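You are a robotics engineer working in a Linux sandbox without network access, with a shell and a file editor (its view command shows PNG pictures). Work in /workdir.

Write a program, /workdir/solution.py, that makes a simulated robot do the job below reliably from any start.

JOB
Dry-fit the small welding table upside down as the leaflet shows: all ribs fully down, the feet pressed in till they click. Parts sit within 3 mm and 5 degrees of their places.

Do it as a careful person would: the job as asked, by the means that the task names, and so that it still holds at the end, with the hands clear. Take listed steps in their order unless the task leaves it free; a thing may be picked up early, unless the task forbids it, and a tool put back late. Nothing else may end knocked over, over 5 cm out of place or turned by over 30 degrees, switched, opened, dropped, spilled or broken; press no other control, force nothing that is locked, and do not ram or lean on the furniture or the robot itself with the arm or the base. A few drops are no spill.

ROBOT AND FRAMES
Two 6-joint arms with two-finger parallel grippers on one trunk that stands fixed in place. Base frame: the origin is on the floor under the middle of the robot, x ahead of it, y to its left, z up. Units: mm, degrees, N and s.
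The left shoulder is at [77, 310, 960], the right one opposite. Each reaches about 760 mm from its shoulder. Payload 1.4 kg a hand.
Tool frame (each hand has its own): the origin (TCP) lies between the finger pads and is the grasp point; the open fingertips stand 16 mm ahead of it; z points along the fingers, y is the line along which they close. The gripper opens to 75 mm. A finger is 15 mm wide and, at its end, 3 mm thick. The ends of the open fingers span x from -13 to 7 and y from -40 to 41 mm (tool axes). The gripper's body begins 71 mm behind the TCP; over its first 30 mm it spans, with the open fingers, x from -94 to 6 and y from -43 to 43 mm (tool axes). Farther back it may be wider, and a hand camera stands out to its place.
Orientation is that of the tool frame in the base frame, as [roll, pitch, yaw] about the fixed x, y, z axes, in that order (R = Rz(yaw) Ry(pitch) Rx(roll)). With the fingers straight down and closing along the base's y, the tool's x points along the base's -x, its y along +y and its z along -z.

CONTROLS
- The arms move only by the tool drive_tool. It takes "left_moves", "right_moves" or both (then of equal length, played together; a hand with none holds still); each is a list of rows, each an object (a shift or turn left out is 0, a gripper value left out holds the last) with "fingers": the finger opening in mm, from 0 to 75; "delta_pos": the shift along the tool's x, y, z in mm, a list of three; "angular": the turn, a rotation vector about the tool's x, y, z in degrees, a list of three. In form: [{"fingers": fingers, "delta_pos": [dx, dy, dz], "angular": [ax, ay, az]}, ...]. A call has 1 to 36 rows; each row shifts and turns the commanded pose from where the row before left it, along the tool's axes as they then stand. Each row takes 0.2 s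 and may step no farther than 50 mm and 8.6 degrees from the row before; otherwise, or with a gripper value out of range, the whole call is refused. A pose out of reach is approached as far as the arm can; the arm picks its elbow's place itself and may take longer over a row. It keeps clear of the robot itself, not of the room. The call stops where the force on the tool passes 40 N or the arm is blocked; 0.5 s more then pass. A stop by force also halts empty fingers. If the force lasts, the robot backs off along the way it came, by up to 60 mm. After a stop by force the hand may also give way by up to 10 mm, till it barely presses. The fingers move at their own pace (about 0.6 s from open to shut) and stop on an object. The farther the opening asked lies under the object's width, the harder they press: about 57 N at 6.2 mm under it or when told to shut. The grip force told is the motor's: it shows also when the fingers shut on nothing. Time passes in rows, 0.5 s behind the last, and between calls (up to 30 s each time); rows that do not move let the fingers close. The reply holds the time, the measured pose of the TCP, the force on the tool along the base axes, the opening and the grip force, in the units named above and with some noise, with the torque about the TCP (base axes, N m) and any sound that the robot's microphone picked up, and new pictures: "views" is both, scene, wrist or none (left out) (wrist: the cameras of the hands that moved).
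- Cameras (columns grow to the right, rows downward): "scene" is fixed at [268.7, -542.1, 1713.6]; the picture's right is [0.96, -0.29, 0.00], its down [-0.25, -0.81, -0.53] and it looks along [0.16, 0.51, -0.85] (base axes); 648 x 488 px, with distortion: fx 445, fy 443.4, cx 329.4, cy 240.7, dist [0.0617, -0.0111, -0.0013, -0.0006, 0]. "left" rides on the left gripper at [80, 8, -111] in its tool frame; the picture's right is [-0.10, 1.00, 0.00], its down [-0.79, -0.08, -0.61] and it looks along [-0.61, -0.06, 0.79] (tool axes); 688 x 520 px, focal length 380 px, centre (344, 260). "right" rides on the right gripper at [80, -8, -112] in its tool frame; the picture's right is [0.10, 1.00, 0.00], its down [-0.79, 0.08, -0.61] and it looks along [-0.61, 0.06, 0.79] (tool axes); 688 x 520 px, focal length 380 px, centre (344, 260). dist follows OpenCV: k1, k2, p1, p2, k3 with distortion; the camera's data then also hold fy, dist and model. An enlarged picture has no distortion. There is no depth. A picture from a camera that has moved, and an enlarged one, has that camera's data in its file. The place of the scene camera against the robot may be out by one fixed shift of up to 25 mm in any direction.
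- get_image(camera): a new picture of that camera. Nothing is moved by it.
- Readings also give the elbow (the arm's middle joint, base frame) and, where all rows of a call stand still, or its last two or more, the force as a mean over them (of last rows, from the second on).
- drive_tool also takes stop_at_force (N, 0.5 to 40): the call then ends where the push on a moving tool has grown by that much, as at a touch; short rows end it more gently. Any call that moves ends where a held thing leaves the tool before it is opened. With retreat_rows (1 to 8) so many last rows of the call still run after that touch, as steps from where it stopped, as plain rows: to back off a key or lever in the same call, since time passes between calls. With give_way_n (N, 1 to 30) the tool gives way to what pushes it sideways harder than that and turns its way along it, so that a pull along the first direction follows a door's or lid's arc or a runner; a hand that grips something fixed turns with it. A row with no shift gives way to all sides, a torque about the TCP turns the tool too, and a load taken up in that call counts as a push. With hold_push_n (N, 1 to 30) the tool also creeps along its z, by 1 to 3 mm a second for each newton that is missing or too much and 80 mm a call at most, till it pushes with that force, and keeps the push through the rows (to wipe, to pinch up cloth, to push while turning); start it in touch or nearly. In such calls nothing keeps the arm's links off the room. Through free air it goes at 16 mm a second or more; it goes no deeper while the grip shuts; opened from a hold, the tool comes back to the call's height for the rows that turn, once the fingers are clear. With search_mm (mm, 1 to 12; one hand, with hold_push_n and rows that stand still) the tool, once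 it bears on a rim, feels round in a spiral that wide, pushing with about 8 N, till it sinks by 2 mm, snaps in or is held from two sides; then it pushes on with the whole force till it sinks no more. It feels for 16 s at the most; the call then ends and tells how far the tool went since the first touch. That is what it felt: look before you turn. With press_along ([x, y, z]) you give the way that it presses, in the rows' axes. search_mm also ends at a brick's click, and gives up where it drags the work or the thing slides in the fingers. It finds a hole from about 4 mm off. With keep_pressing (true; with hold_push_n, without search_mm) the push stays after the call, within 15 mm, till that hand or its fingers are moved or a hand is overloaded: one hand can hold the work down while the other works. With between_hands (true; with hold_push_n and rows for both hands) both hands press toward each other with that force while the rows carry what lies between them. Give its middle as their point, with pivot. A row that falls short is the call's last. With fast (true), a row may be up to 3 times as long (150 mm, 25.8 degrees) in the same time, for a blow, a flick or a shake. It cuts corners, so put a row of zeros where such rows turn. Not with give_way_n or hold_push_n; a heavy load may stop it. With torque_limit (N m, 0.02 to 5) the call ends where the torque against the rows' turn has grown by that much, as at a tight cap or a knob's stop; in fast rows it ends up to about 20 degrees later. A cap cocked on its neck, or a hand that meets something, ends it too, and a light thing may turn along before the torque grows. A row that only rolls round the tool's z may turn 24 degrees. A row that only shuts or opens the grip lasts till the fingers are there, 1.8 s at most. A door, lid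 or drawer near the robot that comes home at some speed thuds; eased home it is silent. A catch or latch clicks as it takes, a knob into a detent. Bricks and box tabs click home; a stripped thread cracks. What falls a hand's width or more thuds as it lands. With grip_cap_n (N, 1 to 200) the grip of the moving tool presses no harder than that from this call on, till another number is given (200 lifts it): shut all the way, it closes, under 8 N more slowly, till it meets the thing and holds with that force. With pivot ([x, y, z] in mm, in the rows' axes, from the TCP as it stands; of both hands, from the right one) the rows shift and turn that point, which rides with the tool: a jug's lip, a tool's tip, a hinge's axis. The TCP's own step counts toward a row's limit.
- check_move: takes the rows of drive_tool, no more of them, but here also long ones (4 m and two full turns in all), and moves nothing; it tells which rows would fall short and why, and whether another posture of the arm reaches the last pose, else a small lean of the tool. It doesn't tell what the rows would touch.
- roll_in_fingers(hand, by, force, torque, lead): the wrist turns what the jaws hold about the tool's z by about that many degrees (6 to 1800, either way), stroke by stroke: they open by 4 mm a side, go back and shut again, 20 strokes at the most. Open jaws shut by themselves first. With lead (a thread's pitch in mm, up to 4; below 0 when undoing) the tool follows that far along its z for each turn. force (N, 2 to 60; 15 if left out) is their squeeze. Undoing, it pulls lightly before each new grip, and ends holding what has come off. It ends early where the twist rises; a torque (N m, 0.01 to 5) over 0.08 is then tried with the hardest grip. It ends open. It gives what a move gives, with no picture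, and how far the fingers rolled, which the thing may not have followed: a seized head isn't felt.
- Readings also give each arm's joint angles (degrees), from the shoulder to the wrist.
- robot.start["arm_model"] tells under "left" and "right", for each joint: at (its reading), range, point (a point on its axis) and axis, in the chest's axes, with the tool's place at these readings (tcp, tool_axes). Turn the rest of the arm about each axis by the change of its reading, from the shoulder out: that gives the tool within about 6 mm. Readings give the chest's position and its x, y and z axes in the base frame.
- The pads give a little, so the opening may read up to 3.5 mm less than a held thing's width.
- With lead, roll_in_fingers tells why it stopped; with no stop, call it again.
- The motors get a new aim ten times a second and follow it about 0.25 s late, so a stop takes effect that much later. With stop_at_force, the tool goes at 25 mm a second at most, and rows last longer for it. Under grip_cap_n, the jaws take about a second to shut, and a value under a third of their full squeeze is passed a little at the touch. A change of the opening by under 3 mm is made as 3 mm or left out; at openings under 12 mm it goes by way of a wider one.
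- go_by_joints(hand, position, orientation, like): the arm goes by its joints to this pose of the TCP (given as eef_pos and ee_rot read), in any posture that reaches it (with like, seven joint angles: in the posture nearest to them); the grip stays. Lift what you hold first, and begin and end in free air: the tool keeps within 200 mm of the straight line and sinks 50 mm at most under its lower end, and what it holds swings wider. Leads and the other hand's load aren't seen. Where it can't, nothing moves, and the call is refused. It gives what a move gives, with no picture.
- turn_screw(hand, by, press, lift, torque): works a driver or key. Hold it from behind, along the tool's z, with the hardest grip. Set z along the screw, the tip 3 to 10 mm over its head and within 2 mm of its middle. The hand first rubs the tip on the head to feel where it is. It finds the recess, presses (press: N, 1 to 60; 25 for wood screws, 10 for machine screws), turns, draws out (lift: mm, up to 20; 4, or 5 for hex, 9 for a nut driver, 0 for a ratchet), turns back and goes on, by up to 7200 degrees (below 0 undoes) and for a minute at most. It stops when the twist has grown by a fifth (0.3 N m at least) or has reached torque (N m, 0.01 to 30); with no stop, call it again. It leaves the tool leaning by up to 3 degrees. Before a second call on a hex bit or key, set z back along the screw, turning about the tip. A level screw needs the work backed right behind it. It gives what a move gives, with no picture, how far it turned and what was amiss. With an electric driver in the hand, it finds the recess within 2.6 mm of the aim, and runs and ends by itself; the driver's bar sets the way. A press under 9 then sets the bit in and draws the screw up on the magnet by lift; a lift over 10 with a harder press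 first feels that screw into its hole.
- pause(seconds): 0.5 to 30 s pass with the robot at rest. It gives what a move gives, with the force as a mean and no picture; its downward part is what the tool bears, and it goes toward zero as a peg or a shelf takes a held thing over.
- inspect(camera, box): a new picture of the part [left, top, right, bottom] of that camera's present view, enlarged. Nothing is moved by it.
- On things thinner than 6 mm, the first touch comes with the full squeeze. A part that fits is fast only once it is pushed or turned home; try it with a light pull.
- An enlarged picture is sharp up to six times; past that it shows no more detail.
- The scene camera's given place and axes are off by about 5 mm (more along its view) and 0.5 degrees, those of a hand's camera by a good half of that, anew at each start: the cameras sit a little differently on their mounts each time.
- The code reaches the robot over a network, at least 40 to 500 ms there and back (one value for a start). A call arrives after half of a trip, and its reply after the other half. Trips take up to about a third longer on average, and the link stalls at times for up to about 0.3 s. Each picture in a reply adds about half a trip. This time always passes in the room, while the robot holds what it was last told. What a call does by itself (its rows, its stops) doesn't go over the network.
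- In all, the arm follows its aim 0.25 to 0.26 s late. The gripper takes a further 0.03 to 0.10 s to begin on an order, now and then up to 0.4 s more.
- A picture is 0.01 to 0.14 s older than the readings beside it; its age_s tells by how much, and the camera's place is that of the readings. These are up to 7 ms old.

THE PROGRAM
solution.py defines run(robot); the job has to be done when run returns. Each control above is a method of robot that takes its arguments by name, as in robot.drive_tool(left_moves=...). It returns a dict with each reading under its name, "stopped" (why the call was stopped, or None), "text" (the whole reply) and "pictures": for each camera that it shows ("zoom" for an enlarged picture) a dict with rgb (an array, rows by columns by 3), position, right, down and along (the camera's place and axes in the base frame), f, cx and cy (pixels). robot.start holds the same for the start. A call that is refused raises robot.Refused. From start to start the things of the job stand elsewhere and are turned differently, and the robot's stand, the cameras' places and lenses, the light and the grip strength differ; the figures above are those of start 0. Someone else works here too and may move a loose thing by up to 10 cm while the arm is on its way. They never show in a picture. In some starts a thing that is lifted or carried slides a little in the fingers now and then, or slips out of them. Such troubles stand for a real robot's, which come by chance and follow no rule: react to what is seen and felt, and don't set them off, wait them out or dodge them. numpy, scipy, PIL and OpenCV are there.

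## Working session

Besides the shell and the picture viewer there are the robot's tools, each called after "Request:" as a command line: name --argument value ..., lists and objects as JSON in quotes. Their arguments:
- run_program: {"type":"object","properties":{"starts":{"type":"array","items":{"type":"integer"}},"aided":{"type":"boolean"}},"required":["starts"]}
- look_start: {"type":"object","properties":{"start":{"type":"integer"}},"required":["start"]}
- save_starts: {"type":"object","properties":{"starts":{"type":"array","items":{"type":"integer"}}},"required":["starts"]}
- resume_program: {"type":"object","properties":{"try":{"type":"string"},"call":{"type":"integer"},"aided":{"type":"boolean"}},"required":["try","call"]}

Start 0 reads:
time: 0.0
left_eef_pos: [273.9, 451.3, 1014.2]
left_ee_rot: [179.6, 0.0, -179.9]
left_ft_force: [0.8, 0.4, -0.8]
left_wrist_torque: [0.0, 0.0, 0.0]
left_finger_gap: 75.0
left_finger_force: 0.1
left_joint angles: [-30.3, 6.1, 0.0, 90.3, 83.3, 90.3, -30.2]
left_elbow: [102.0, 324.0, 1222.0]
right_eef_pos: [312.8, -541.5, 955.3]
right_ee_rot: [-179.2, 0.1, 179.8]
right_ft_force: [-0.6, -0.1, 0.2]
right_wrist_torque: [-0.02, -0.01, 0.02]
right_finger_gap: 75.0
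right_finger_force: 0.0
right_joint angles: [-38.9, 24.2, 0.0, 80.6, 74.6, 90.6, -38.7]
right_elbow: [160.1, -380.9, 1200.9]
chest position: [0.0, 0.1, 960.1]
chest axes: [[1.0, 0.0, 0.0], [0.0, 1.0, 0.0], [0.0, 0.0, 1.0]]
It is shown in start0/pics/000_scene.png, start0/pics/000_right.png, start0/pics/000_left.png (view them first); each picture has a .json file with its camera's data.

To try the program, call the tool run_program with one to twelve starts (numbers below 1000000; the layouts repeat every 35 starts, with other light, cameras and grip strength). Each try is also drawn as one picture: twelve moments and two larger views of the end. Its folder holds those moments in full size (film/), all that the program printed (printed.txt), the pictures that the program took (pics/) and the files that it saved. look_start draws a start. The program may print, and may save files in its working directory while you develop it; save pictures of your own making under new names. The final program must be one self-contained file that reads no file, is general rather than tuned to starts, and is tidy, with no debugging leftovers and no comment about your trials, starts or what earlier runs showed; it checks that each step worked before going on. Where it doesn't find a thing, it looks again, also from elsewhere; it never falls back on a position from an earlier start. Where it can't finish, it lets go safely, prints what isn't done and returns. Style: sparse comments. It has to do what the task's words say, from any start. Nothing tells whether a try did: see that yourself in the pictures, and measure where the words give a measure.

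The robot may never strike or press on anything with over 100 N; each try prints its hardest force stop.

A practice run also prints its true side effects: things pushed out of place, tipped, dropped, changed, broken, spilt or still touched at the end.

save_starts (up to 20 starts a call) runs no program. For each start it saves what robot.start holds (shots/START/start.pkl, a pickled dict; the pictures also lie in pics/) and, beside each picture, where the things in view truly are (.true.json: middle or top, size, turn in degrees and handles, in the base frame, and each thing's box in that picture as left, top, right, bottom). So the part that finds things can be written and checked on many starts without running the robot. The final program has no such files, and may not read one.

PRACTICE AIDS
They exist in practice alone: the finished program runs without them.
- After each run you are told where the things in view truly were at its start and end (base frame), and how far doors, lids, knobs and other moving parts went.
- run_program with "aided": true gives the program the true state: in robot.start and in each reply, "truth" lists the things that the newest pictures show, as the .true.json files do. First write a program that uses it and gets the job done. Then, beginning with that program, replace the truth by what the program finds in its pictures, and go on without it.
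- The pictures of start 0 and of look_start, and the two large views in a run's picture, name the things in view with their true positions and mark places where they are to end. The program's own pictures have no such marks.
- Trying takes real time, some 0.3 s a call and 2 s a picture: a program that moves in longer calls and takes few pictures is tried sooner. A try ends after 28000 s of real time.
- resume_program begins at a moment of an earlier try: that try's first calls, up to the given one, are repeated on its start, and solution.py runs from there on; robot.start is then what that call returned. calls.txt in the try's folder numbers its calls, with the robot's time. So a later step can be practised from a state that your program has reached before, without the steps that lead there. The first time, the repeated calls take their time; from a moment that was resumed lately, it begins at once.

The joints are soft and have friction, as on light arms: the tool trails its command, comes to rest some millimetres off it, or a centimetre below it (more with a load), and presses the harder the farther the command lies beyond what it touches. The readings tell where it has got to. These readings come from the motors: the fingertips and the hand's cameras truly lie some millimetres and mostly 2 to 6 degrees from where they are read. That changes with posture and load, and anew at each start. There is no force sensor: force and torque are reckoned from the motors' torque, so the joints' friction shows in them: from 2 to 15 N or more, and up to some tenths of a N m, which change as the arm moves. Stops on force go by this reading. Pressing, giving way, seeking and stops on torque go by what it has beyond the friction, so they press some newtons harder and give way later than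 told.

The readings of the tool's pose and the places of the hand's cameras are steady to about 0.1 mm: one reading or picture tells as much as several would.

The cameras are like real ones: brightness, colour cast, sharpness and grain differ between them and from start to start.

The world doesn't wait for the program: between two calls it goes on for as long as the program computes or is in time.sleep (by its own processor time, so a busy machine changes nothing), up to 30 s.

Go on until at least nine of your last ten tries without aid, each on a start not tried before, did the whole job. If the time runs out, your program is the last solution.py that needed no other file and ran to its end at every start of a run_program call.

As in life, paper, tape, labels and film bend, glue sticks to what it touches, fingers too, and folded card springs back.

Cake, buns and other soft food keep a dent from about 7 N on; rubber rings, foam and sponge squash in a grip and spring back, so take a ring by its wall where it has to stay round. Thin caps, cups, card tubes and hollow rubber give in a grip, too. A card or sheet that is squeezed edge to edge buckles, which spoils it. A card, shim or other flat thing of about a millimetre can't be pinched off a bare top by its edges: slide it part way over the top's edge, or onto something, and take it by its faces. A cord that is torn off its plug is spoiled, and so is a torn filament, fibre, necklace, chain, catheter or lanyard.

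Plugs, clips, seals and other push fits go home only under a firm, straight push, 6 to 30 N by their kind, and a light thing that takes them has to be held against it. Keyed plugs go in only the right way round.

```bash
cd /workdir; ls -laR . | head -50; cat start0/pics/*.json; nproc; free -g; python3 -c "import cv2, scipy, numpy; print(cv2.__version__, scipy.__version__, numpy.__version__)"; python3 --version; pip list 2>/dev/null
```

```text
.:
total 16
drwxr-xr-x  4 agent agent 4096 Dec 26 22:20 .
drwxr-xr-x 22 root  root  4096 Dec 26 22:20 ..
drwxr-xr-x  2 agent agent 4096 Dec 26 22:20 pics
drwxr-xr-x  3 agent agent 4096 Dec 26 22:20 start0

./pics:
total 8
drwxr-xr-x 2 agent agent 4096 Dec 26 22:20 .
drwxr-xr-x 4 agent agent 4096 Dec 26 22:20 ..

./start0:
total 12
drwxr-xr-x 3 agent agent 4096 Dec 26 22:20 .
drwxr-xr-x 4 agent agent 4096 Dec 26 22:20 ..
drwxr-xr-x 2 agent agent 4096 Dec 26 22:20 pics

./start0/pics:
total 1300
drwxr-xr-x 2 agent agent   4096 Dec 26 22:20 .
drwxr-xr-x 3 agent agent   4096 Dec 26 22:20 ..
-rw-r--r-- 1 agent agent    197 Jan  1  1970 000_left.json
-rw-r--r-- 1 agent agent 465279 Jan  1  1970 000_left.png
-rw-r--r-- 1 agent agent    197 Jan  1  1970 000_right.json
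-rw-r--r-- 1 agent agent 354219 Jan  1  1970 000_right.png
-rw-r--r-- 1 agent agent    273 Jan  1  1970 000_scene.json
-rw-r--r-- 1 agent agent 487188 Jan  1  1970 000_scene.png
{"position": [194.8, 458.3, 1127.1], "right": [0.0965, 0.9953, 0.0057], "down": [0.7861, -0.0797, 0.6129], "along": [0.6105, -0.0547, -0.7901], "f": 380.3, "cx": 344.0, "cy": 260.0, "age_s": 0.037}{"position": [231.8, -547.7, 1067.7], "right": [-0.0922, 0.9956, -0.0146], "down": [0.7861, 0.0818, 0.6126], "along": [0.6112, 0.045, -0.7902], "f": 380.3, "cx": 344.0, "cy": 260.0, "age_s": 0.023}{"position": [268.7, -542.1, 1713.6], "right": [0.9561, -0.293, 0.0], "down": [-0.2483, -0.81, -0.5313], "along": [0.1557, 0.508, -0.8472], "f": 445.0, "cx": 329.4, "cy": 240.7, "fy": 443.4, "dist": [0.0617, -0.0111, -0.0013, -0.0006, 0], "model": "radial", "age_s": 0.078}2
               total        used        free      shared  buff/cache   available
Mem:               3           0           3           0           0           3
Swap:              0           0           0
4.12.0 1.16.1 2.3.5
Python 3.13.15
```

View /workdir/start0/pics/000_scene.png

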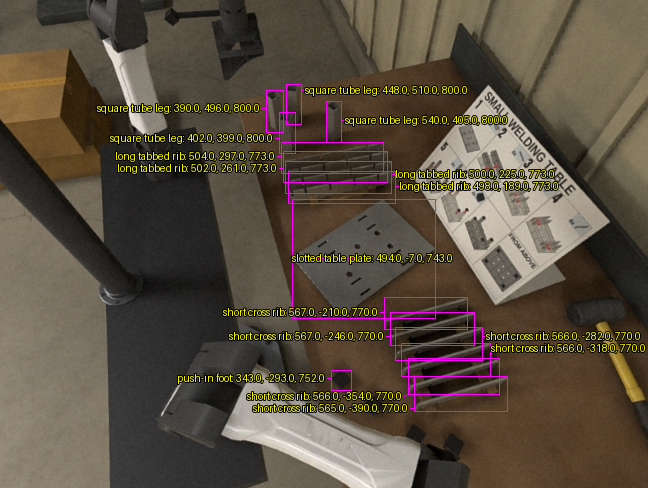

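View /workdir/start0/pics/000_right.png

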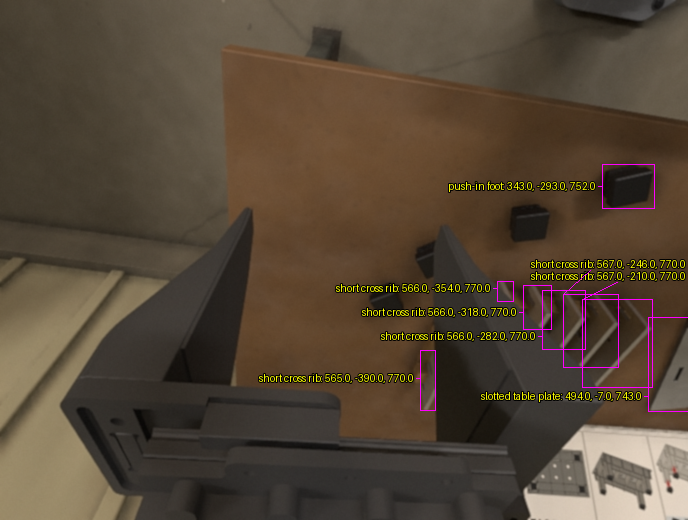

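View /workdir/start0/pics/000_left.png

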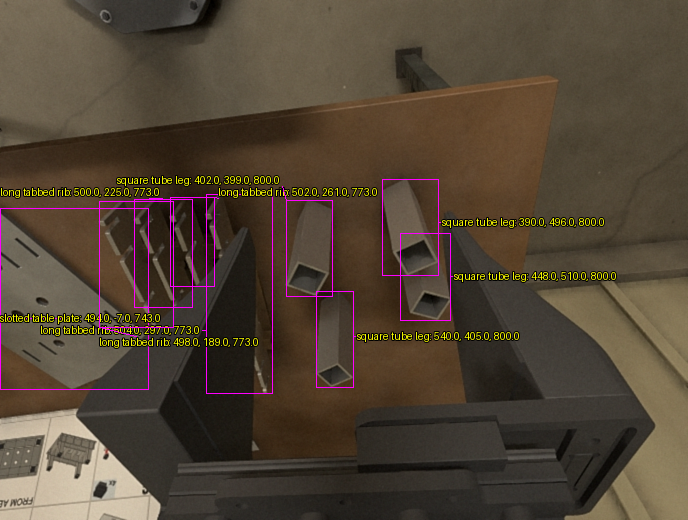

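Request:
save_starts --starts '[0,1,2,3,4,5,6,7,8,9,10,11]'

```text
shots/0: start.pkl, pics/000_scene.true.json, pics/000_right.true.json, pics/000_left.true.json
shots/1: start.pkl, pics/000_scene.true.json, pics/000_right.true.json, pics/000_left.true.json
shots/2: start.pkl, pics/000_scene.true.json, pics/000_right.true.json, pics/000_left.true.json
shots/3: start.pkl, pics/000_scene.true.json, pics/000_right.true.json, pics/000_left.true.json
shots/4: start.pkl, pics/000_scene.true.json, pics/000_right.true.json, pics/000_left.true.json
shots/5: start.pkl, pics/000_scene.true.json, pics/000_right.true.json, pics/000_left.true.json
shots/6: start.pkl, pics/000_scene.true.json, pics/000_right.true.json, pics/000_left.true.json
shots/7: start.pkl, pics/000_scene.true.json, pics/000_right.true.json, pics/000_left.true.json
shots/8: start.pkl, pics/000_scene.true.json, pics/000_right.true.json, pics/000_left.true.json
shots/9: start.pkl, pics/000_scene.true.json, pics/000_right.true.json, pics/000_left.true.json
shots/10: start.pkl, pics/000_scene.true.json, pics/000_right.true.json, pics/000_left.true.json
shots/11: start.pkl, pics/000_scene.true.json, pics/000_right.true.json, pics/000_left.true.json
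```

Request:
look_start --start 1

```text
time: 0.0
left_eef_pos: [270.9, 38.0, 993.7]
left_ee_rot: [180.0, 0.5, 179.7]
left_ft_force: [0.1, 1.1, 0.2]
left_wrist_torque: [0.0, -0.01, -0.01]
left_finger_gap: 75.0
left_finger_force: 0.1
left_joint angles: [45.9, 20.8, 0.0, 76.7, 82.2, 90.4, 45.7]
left_elbow: [139.0, 218.2, 1207.1]
right_eef_pos: [342.7, -195.0, 954.5]
right_ee_rot: [179.7, 0.0, 179.9]
right_ft_force: [0.2, -0.1, 0.2]
right_wrist_torque: [0.01, -0.01, 0.04]
right_finger_gap: 75.0
right_finger_force: 0.0
right_joint angles: [17.7, 15.7, 0.0, 92.5, 71.7, 89.7, 17.7]
right_elbow: [147.0, -271.9, 1214.1]
chest position: [-0.0, 0.0, 959.9]
chest axes: [[1.0, 0.0, 0.0], [0.0, 1.0, 0.0], [0.0, 0.0, 1.0]]
pictures: runs/002_start1/pics/000_scene.png, runs/002_start1/pics/000_right.png, runs/002_start1/pics/000_left.png
```

```bash
cd /workdir; cat shots/0/pics/000_scene.true.json; echo; python3 -c "
import pickle
d=pickle.load(open('shots/0/start.pkl','rb'))
for k,v in d.items():
    if k=='pictures':
        for c,p in v.items(): print(c,{a:(b if a!='rgb' else b.shape) for a,b in p.items()})
    else: print(k,':',v)
"; ls shots/0/pics runs/*
```

```text
{"time_s": 0.0, "things": [{"name": "slotted table plate", "centre": [494.0, -7.0, 743.0], "size": [300.0, 200.0, 6.0], "yaw": -159.0, "tilt": 0, "foot_top_z": [740.0, 746.0], "box": [292, 199, 435, 318]}, {"name": "long tabbed rib", "centre": [504.0, 297.0, 773.0], "size": [290.0, 5.0, 49.0], "yaw": -3.0, "tilt": 0, "foot_top_z": [748.0, 797.0], "box": [281, 142, 383, 173]}, {"name": "long tabbed rib", "centre": [502.0, 261.0, 773.0], "size": [290.0, 5.0, 49.0], "yaw": -3.0, "tilt": 0, "foot_top_z": [748.0, 797.0], "box": [283, 151, 387, 182]}, {"name": "long tabbed rib", "centre": [500.0, 225.0, 773.0], "size":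 [290.0, 5.0, 49.0], "yaw": -3.0, "tilt": 0, "foot_top_z": [748.0, 797.0], "box": [285, 161, 391, 193]}, {"name": "long tabbed rib", "centre": [498.0, 189.0, 773.0], "size": [290.0, 5.0, 49.0], "yaw": -3.0, "tilt": 0, "foot_top_z": [748.0, 797.0], "box": [288, 171, 395, 203]}, {"name": "short cross rib", "centre": [567.0, -210.0, 770.0], "size": [190.0, 5.0, 44.0], "yaw": -1.0, "tilt": 0, "foot_top_z": [748.0, 792.0], "box": [384, 297, 467, 329]}, {"name": "short cross rib", "centre": [567.0, -246.0, 770.0], "size": [190.0, 5.0, 44.0], "yaw": -1.0, "tilt": 0, "foot_top_z": [748.0, 792.0], "box": [390, 312, 474, 345]}, {"name": "short cross rib", "centre": [566.0, -282.0, 770.0], "size": [190.0, 5.0, 44.0], "yaw": -1.0, "tilt": 0, "foot_top_z": [748.0, 792.0], "box": [395, 327, 482, 360]}, {"name": "short cross rib", "centre": [566.0, -318.0, 770.0], "size": [190.0, 5.0, 44.0], "yaw": -1.0, "tilt": 0, "foot_top_z": [748.0, 792.0], "box": [401, 343, 490, 376]}, {"name": "short cross rib", "centre": [566.0, -354.0, 770.0], "size": [190.0, 5.0, 44.0], "yaw": -1.0, "tilt": 0, "foot_top_z": [748.0, 792.0], "box": [408, 358, 499, 394]}, {"name": "short cross rib", "centre": [565.0, -390.0, 770.0], "size": [190.0, 5.0, 44.0], "yaw": -1.0, "tilt": 0, "foot_top_z": [748.0, 792.0], "box": [414, 376, 507, 411]}, {"name": "square tube leg", "centre": [540.0, 405.0, 800.0], "size": [30.0, 30.0, 120.0], "yaw": -153.0, "tilt": 0, "foot_top_z": [740.0, 860.0], "box": [326, 101, 341, 142]}, {"name": "square tube leg", "centre": [402.0, 399.0, 800.0], "size": [30.0, 30.0, 120.0], "yaw": 58.0, "tilt": 0, "foot_top_z": [740.0, 860.0], "box": [279, 112, 295, 153]}, {"name": "square tube leg", "centre": [448.0, 510.0, 800.0], "size": [30.0, 30.0, 120.0], "yaw": 64.0, "tilt": 0, "foot_top_z": [740.0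, 860.0], "box": [286, 84, 301, 124]}, {"name": "square tube leg", "centre": [390.0, 496.0, 800.0], "size": [30.0, 30.0, 120.0], "yaw": 113.0, "tilt": 0, "foot_top_z": [740.0, 860.0], "box": [266, 90, 283, 132]}, {"name": "push-in foot", "centre": [343.0, -293.0, 752.0], "size": [30.0, 30.0, 24.0], "yaw": -155.0, "tilt": 0, "foot_top_z": [740.0, 764.0], "box": [331, 370, 351, 390]}]}
stopped : None
text : time: 0.0
left_eef_pos: [273.9, 451.3, 1014.2]
left_ee_rot: [179.6, 0.0, -179.9]
left_ft_force: [0.8, 0.4, -0.8]
left_wrist_torque: [0.0, 0.0, 0.0]
left_finger_gap: 75.0
left_finger_force: 0.1
left_joint angles: [-30.3, 6.1, 0.0, 90.3, 83.3, 90.3, -30.2]
left_elbow: [102.0, 324.0, 1222.0]
right_eef_pos: [312.8, -541.5, 955.3]
right_ee_rot: [-179.2, 0.1, 179.8]
right_ft_force: [-0.6, -0.1, 0.2]
right_wrist_torque: [-0.02, -0.01, 0.02]
right_finger_gap: 75.0
right_finger_force: 0.0
right_joint angles: [-38.9, 24.2, 0.0, 80.6, 74.6, 90.6, -38.7]
right_elbow: [160.1, -380.9, 1200.9]
chest position: [0.0, 0.1, 960.1]
chest axes: [[1.0, 0.0, 0.0], [0.0, 1.0, 0.0], [0.0, 0.0, 1.0]]
time : 0.0
left_eef_pos : [273.9, 451.3, 1014.2]
left_ee_rot : [179.6, 0.0, -179.9]
left_ft_force : [0.8, 0.4, -0.8]
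left_wrist_torque : [0.0, 0.0, 0.0]
left_finger_gap : 75.0
left_finger_force : 0.1
left_joint angles : [-30.3, 6.1, 0.0, 90.3, 83.3, 90.3, -30.2]
left_elbow : [102.0, 324.0, 1222.0]
right_eef_pos : [312.8, -541.5, 955.3]
right_ee_rot : [-179.2, 0.1, 179.8]
right_ft_force : [-0.6, -0.1, 0.2]
right_wrist_torque : [-0.02, -0.01, 0.02]
right_finger_gap : 75.0
right_finger_force : 0.0
right_joint angles : [-38.9, 24.2, 0.0, 80.6, 74.6, 90.6, -38.7]
right_elbow : [160.1, -380.9, 1200.9]
chest position : [0.0, 0.1, 960.1]
chest axes : [[1.0, 0.0, 0.0], [0.0, 1.0, 0.0], [0.0, 0.0, 1.0]]
scene {'position': array([ 268.7, -542.1, 1713.6]), 'right': array([ 0.9561, -0.293 ,  0.    ]), 'down': array([-0.2483, -0.81  , -0.5313]), 'along': array([ 0.1557,  0.508 , -0.8472]), 'f': 445.0, 'cx': 329.4, 'cy': 240.7, 'fy': 443.4, 'dist': array([ 0.0617, -0.0111, -0.0013, -0.0006,  0.    ]), 'model': 'radial', 'age_s': 0.078, 'rgb': (488, 648, 3)}
right {'position': array([ 231.8, -547.7, 1067.7]), 'right': array([-0.0922,  0.9956, -0.0146]), 'down': array([0.7861, 0.0818, 0.6126]), 'along': array([ 0.6112,  0.045 , -0.7902]), 'f': 380.3, 'cx': 344.0, 'cy': 260.0, 'age_s': 0.023, 'rgb': (520, 688, 3)}
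left {'position': array([ 194.8,  458.3, 1127.1]), 'right': array([0.0965, 0.9953, 0.0057]), 'down': array([ 0.7861, -0.0797,  0.6129]), 'along': array([ 0.6105, -0.0547, -0.7901]), 'f': 380.3, 'cx': 344.0, 'cy': 260.0, 'age_s': 0.037, 'rgb': (520, 688, 3)}
arm_model : {'left': {'at': [-30.27, 6.12, 0.0, 90.33, 83.34, 90.31, -30.17], 'range': [[-148.0, 173.0], [-88.0, 118.0], [0.0, 0.0], [2.0, 175.0], [-88.0, 88.0], [2.0, 178.0], [-118.0, 118.0]], 'point': [[60.0, 300.0, -40.9], [77.3, 310.1, 0.0], [77.3, 310.1, 0.0], [101.6, 324.2, 262.5], [317.7, 450.4, 294.6], [352.0, 470.4, 220.8], [317.9, 450.8, 185.3]], 'axis': [[0.0, 0.0, -1.0], [-0.5041, 0.8636, 0.0], [0.0, 0.0, 0.0], [-0.5041, 0.8636, 0.0], [-0.5041, 0.8636, 0.0], [0.8636, 0.5041, 0.0038], [-0.0005, -0.0066, 1.0]], 'slides': [False, False, False, False, False, False, False], 'tcp': [274.0, 451.5, 54.3], 'tool_axes': [[-1.0, -0.0018, -0.0005], [-0.0018, 1.0, 0.0066], [0.0005, 0.0066, -1.0]]}, 'right': {'at': [-38.91, 24.24, 0.0, 80.64, 74.58, 90.55, -38.69], 'range': [[-148.0, 173.0], [-88.0, 118.0], [0.0, 0.0], [2.0, 175.0], [-88.0, 88.0], [2.0, 178.0], [-118.0, 118.0]], 'point': [[60.0, -300.0, -40.9], [75.6, -312.5, 0.0], [75.6, -312.5, 0.0], [159.9, -380.6, 240.7], [356.2, -539.1, 235.8], [387.4, -564.3, 162.1], [356.7, -540.0, 126.5]], 'axis': [[0.0, 0.0, 1.0], [0.6282, 0.7781, 0.0], [0.0, 0.0, 0.0], [0.6282, 0.7781, 0.0], [0.6282, 0.7781, 0.0], [-0.7781, 0.6281, -0.0093], [0.0012, -0.0133, -0.9999]], 'slides': [False, False, False, False, False, False, False], 'tcp': [312.9, -541.5, -4.6], 'tool_axes': [[-1.0, 0.004, -0.0013], [0.004, 0.9999, -0.0133], [0.0012, -0.0133, -0.9999]]}}
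runs/002_start1:
pics

shots/0/pics:
000_left.json
000_left.png
000_left.true.json
000_right.json
000_right.png
000_right.true.json
000_scene.json
000_scene.png
000_scene.true.json
```

View /workdir/runs/002_start1/pics/000_scene.png

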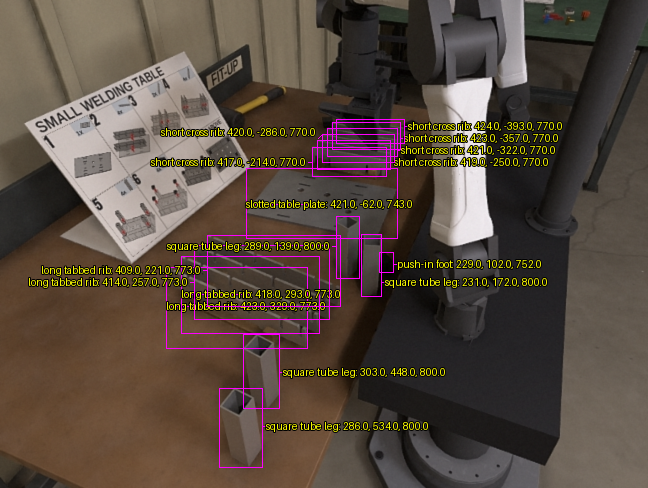

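Request:
save_starts --starts '[12,13,14,15,16,17,18,19,20,21,22,23,24,25,26,27,28,29,30,31]'

```text
shots/12: start.pkl, pics/000_scene.true.json, pics/000_right.true.json, pics/000_left.true.json
shots/13: start.pkl, pics/000_scene.true.json, pics/000_right.true.json, pics/000_left.true.json
shots/14: start.pkl, pics/000_scene.true.json, pics/000_right.true.json, pics/000_left.true.json
shots/15: start.pkl, pics/000_scene.true.json, pics/000_right.true.json, pics/000_left.true.json
start 16: the simulator could not run this start; take another
shots/17: start.pkl, pics/000_scene.true.json, pics/000_right.true.json, pics/000_left.true.json
shots/18: start.pkl, pics/000_scene.true.json, pics/000_right.true.json, pics/000_left.true.json
shots/19: start.pkl, pics/000_scene.true.json, pics/000_right.true.json, pics/000_left.true.json
shots/20: start.pkl, pics/000_scene.true.json, pics/000_right.true.json, pics/000_left.true.json
shots/21: start.pkl, pics/000_scene.true.json, pics/000_right.true.json, pics/000_left.true.json
shots/22: start.pkl, pics/000_scene.true.json, pics/000_right.true.json, pics/000_left.true.json
shots/23: start.pkl, pics/000_scene.true.json, pics/000_right.true.json, pics/000_left.true.json
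shots/24: start.pkl, pics/000_scene.true.json, pics/000_right.true.json, pics/000_left.true.json
shots/25: start.pkl, pics/000_scene.true.json, pics/000_right.true.json, pics/000_left.true.json
shots/26: start.pkl, pics/000_scene.true.json, pics/000_right.true.json, pics/000_left.true.json
shots/27: start.pkl, pics/000_scene.true.json, pics/000_right.true.json, pics/000_left.true.json
shots/28: start.pkl, pics/000_scene.true.json, pics/000_right.true.json, pics/000_left.true.json
shots/29: start.pkl, pics/000_scene.true.json, pics/000_right.true.json, pics/000_left.true.json
shots/30: start.pkl, pics/000_scene.true.json, pics/000_right.true.json, pics/000_left.true.json
shots/31: start.pkl, pics/000_scene.true.json, pics/000_right.true.json, pics/000_left.true.json
```

Request:
save_starts --starts '[32,33,34,35,36]'

```text
shots/32: start.pkl, pics/000_scene.true.json, pics/000_right.true.json, pics/000_left.true.json
shots/33: start.pkl, pics/000_scene.true.json, pics/000_right.true.json, pics/000_left.true.json
shots/34: start.pkl, pics/000_scene.true.json, pics/000_right.true.json, pics/000_left.true.json
shots/35: start.pkl, pics/000_scene.true.json, pics/000_right.true.json, pics/000_left.true.json
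shots/36: start.pkl, pics/000_scene.true.json, pics/000_right.true.json, pics/000_left.true.json
```

```bash
cd /workdir; mkdir -p v; cat > mont.py <<'E'
import sys,cv2,numpy as np
def mont(ims,cols,out,scale=1.0,labels=None):
    ims=[cv2.imread(i) if isinstance(i,str) else i for i in ims]
    ims=[cv2.resize(i,None,fx=scale,fy=scale,interpolation=cv2.INTER_AREA if scale<1 else cv2.INTER_CUBIC) if scale!=1 else i.copy() for i in ims]
    h=max(i.shape[0] for i in ims); w=max(i.shape[1] for i in ims)
    rows=(len(ims)+cols-1)//cols
    M=np.zeros((rows*h,cols*w,3),np.uint8)
    for k,i in enumerate(ims):
        if i.ndim==2: i=cv2.cvtColor(i,cv2.COLOR_GRAY2BGR)
        if labels: cv2.putText(i,str(labels[k]),(4,16),0,0.55,(0,255,255),1,cv2.LINE_AA)
        M[k//cols*h:k//cols*h+i.shape[0],k%cols*w:k%cols*w+i.shape[1]]=i
    cv2.imwrite(out,M)
if __name__=='__main__':
    fs=sys.argv[4:]
    mont(fs,int(sys.argv[2]),sys.argv[1],float(sys.argv[3]),[f.split('/')[-1][:-4] for f in fs])
E
python3 -c "
from mont import mont
mont([f'shots/{i}/pics/000_scene.png' for i in range(9)],3,'v/m.png',1,list(range(9)))"
```

```text
(no output)
```

View /workdir/v/m.png

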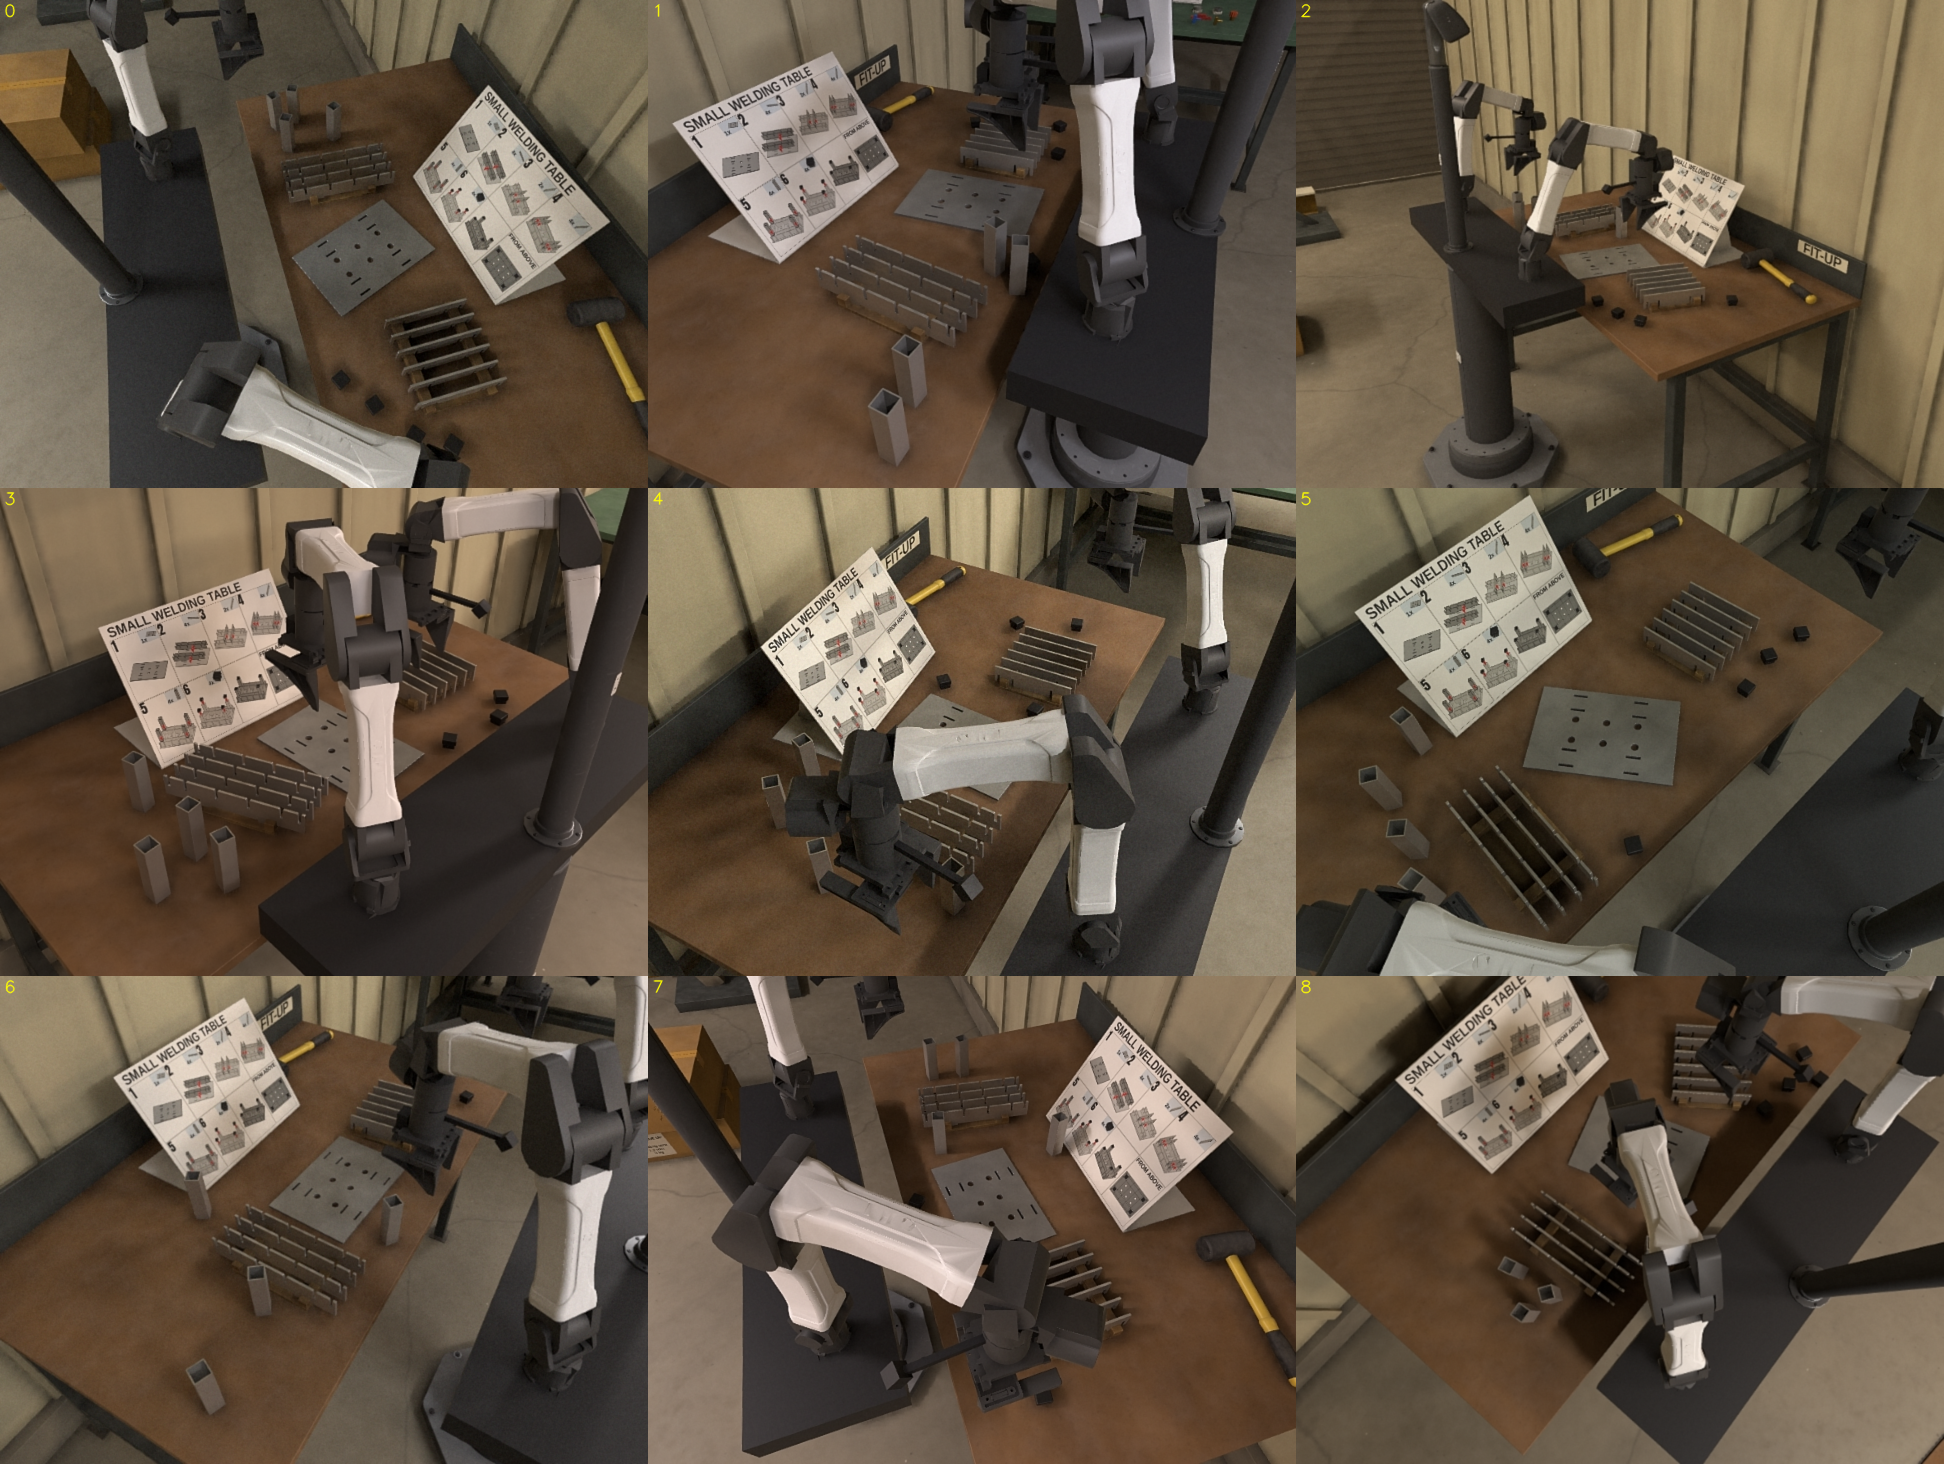

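```bash
cd /workdir; cat > solution.py <<'E'
def run(robot):
    for b in ([50,0,310,260],[55,60,165,170],[120,50,230,160],[180,20,290,130],[120,160,210,250],[160,130,250,220],[210,80,300,170],[215,185,395,310],[140,270,310,450],[340,85,470,205],[60,200,150,380],[420,130,520,220]):
        r=robot.inspect(camera='scene',box=b)
        p=r['pictures']['zoom']
        print(b,{k:(v if k!='rgb' else v.shape) for k,v in p.items()}, r['text'][:300])
E
```

```text
(no output)
```

Request:
run_program --starts '[5]'

```text
start 5: the program ran to its end; ended at 8 s after 12 calls; force stops 0; side effects: none; picture: runs/005_start5/film.png
truly, at the start (base frame, mm): slotted table plate middle [540.0, 7.0, 743.0], turned 38.0 degrees; long tabbed rib middle [465.0, 335.0, 773.0], turned -2.0 degrees; long tabbed rib middle [464.0, 300.0, 773.0], turned -2.0 degrees; long tabbed rib middle [462.0, 264.0, 773.0], turned -2.0 degrees; long tabbed rib middle [461.0, 228.0, 773.0], turned -2.0 degrees; short cross rib middle [566.0, -242.0, 770.0], turned 8.0 degrees; short cross rib middle [571.0, -277.0, 770.0], turned 8.0 degrees; short cross rib middle [575.0, -313.0, 770.0], turned 8.0 degrees; short cross rib middle [580.0, -349.0, 770.0], turned 8.0 degrees; short cross rib middle [585.0, -384.0, 770.0], turned 8.0 degrees; short cross rib middle [590.0, -420.0, 770.0], turned 8.0 degrees; square tube leg middle [592.0, 417.0, 800.0], turned -130.0 degrees; square tube leg middle [776.0, 294.0, 800.0], turned 97.0 degrees; square tube leg middle [502.0, 446.0, 800.0], turned 15.0 degrees; square tube leg middle [709.0, 399.0, 800.0], turned 153.0 degrees; push-in foot middle [324.0, 136.0, 752.0], turned -30.0 degrees
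truly, at the end (base frame, mm): slotted table plate middle [540.0, 7.0, 743.0], turned 38.0 degrees; long tabbed rib middle [465.0, 335.0, 773.0], turned -2.0 degrees; long tabbed rib middle [464.0, 300.0, 773.0], turned -2.0 degrees; long tabbed rib middle [462.0, 264.0, 773.0], turned -2.0 degrees; long tabbed rib middle [461.0, 228.0, 773.0], turned -2.0 degrees; short cross rib middle [566.0, -242.0, 770.0], turned 8.0 degrees; short cross rib middle [571.0, -277.0, 770.0], turned 8.0 degrees; short cross rib middle [575.0, -313.0, 770.0], turned 8.0 degrees; short cross rib middle [580.0, -349.0, 770.0], turned 8.0 degrees; short cross rib middle [585.0, -384.0, 770.0], turned 8.0 degrees; short cross rib middle [590.0, -420.0, 770.0], turned 8.0 degrees; square tube leg middle [592.0, 417.0, 800.0], turned -130.0 degrees; square tube leg middle [776.0, 294.0, 800.0], turned 97.0 degrees; square tube leg middle [502.0, 446.0, 800.0], turned 15.0 degrees; square tube leg middle [709.0, 399.0, 800.0], turned 153.0 degrees; push-in foot middle [324.0, 136.0, 752.0], turned -30.0 degrees
, -0.7194,  0.    ]), 'down': array([-0.6143,  0.5931, -0.5206]), 'along': array([ 0.3745, -0.3616, -0.8538]), 'f': 2856.7, 'cx': 1208.5, 'cy': 436.9, 'age_s': 0.112, 'rgb': (488, 648, 3)} 5.42 times; it has an f, cx and cy of its own
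[160, 130, 250, 220] {'position': array([ 118.2,  377.7, 1711.8]), 'right': array([-0.6946, -0.7194,  0.    ]), 'down': array([-0.6143,  0.5931, -0.5206]), 'along': array([ 0.3745, -0.3616, -0.8538]), 'f': 2854.1, 'cx': 994.0, 'cy': 598.7, 'age_s': 0.123, 'rgb': (488, 648, 3)} 5.42 times; it has an f, cx and cy of its own
[210, 80, 300, 170] {'position': array([ 118.2,  377.7, 1711.8]), 'right': array([-0.6946, -0.7194,  0.    ]), 'down': array([-0.6143,  0.5931, -0.5206]), 'along': array([ 0.3745, -0.3616, -0.8538]), 'f': 2867.1, 'cx': 726.7, 'cy': 871.7, 'age_s': 0.123, 'rgb': (488, 648, 3)} 5.44 times; it has an f, cx and cy of its own
[215, 185, 395, 310] {'position': array([ 118.2,  377.7, 1711.8]), 'right': array([-0.6946, -0.7194,  0.    ]), 'down': array([-0.6143,  0.5931, -0.5206]), 'along': array([ 0.3745, -0.3616, -0.8538]), 'f': 1899.9, 'cx': 411.4, 'cy': 219.0, 'age_s': 0.106, 'rgb': (488, 648, 3)} 3.61 times; it has an f, cx and cy of its own
[140, 270, 310, 450] {'position': array([ 118.2,  377.7, 1711.8]), 'right': array([-0.6946, -0.7194,  0.    ]), 'down': array([-0.6143,  0.5931, -0.5206]), 'along': array([ 0.3745, -0.3616, -0.8538]), 'f': 1433.5, 'cx': 605.7, 'cy': -79.8, 'age_s': 0.099, 'rgb': (488, 648, 3)} 2.72 times; it has an f, cx and cy of its own
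[340, 85, 470, 205] {'position': array([ 118.2,  377.7, 1711.8]), 'right': array([-0.6946, -0.7194,  0.    ]), 'down': array([-0.6143,  0.5931, -0.5206]), 'along': array([ 0.3745, -0.3616, -0.8538]), 'f': 2145.9, 'cx': 17.1, 'cy': 632.7, 'age_s': 0.116, 'rgb': (488, 648, 3)} 4.08 times; it has an f, cx and cy of its own
[60, 200, 150, 380] {'position': array([ 118.2,  377.7, 1711.8]), 'right': array([-0.6946, -0.7194,  0.    ]), 'down': array([-0.6143,  0.5931, -0.5206]), 'along': array([ 0.3745, -0.3616, -0.8538]), 'f': 1434.8, 'cx': 892.9, 'cy': 110.2, 'age_s': 0.126, 'rgb': (488, 648, 3)} 2.72 times; it has an f, cx and cy of its own
[420, 130, 520, 220] {'position': array([ 118.2,  377.7, 1711.8]), 'right': array([-0.6946, -0.7194,  0.    ]), 'down': array([-0.6143,  0.5931, -0.5206]), 'along': array([ 0.3745, -0.3616, -0.8538]), 'f': 2854.1, 'cx': -433.2, 'cy': 598.7, 'age_s': 0.123, 'rgb': (488, 648, 3)} 5.42 times; it has an f, cx and cy of its own
```

```bash
cd /workdir; ls -R runs/005_start5 | head -60; cat runs/005_start5/calls.txt; python3 mont.py v/m.png 3 1 $(ls runs/005_start5/pics/*zoom*.png | head -7); python3 mont.py v/m2.png 3 1 $(ls runs/005_start5/pics/*zoom*.png | tail -5)
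```

```text
runs/005_start5:
calls.txt
film
film.png
pics
printed.txt
solution.py

runs/005_start5/film:
00_0s.png
01_0s.png
02_0s.png
03_5s.png
04_5s.png
05_5s.png
06_5s.png
07_5s.png
08_5s.png
09_8s.png
10_8s.png
11_8s.png

runs/005_start5/pics:
000_left.json
000_left.png
000_right.json
000_right.png
000_scene.json
000_scene.png
001_zoom.json
001_zoom.png
002_zoom.json
002_zoom.png
003_zoom.json
003_zoom.png
004_zoom.json
004_zoom.png
005_zoom.json
005_zoom.png
006_zoom.json
006_zoom.png
007_zoom.json
007_zoom.png
008_zoom.json
008_zoom.png
010_zoom.json
010_zoom.png
011_zoom.json
011_zoom.png
012_zoom.json
012_zoom.png
013_zoom.json
013_zoom.png
1 0.3 s inspect
2 1.0 s inspect
3 1.8 s inspect
4 2.4 s inspect
5 3.1 s inspect
6 3.8 s inspect
7 4.5 s inspect
8 5.2 s inspect
9 5.9 s inspect
10 6.6 s inspect
11 7.3 s inspect
12 8.0 s inspect
```

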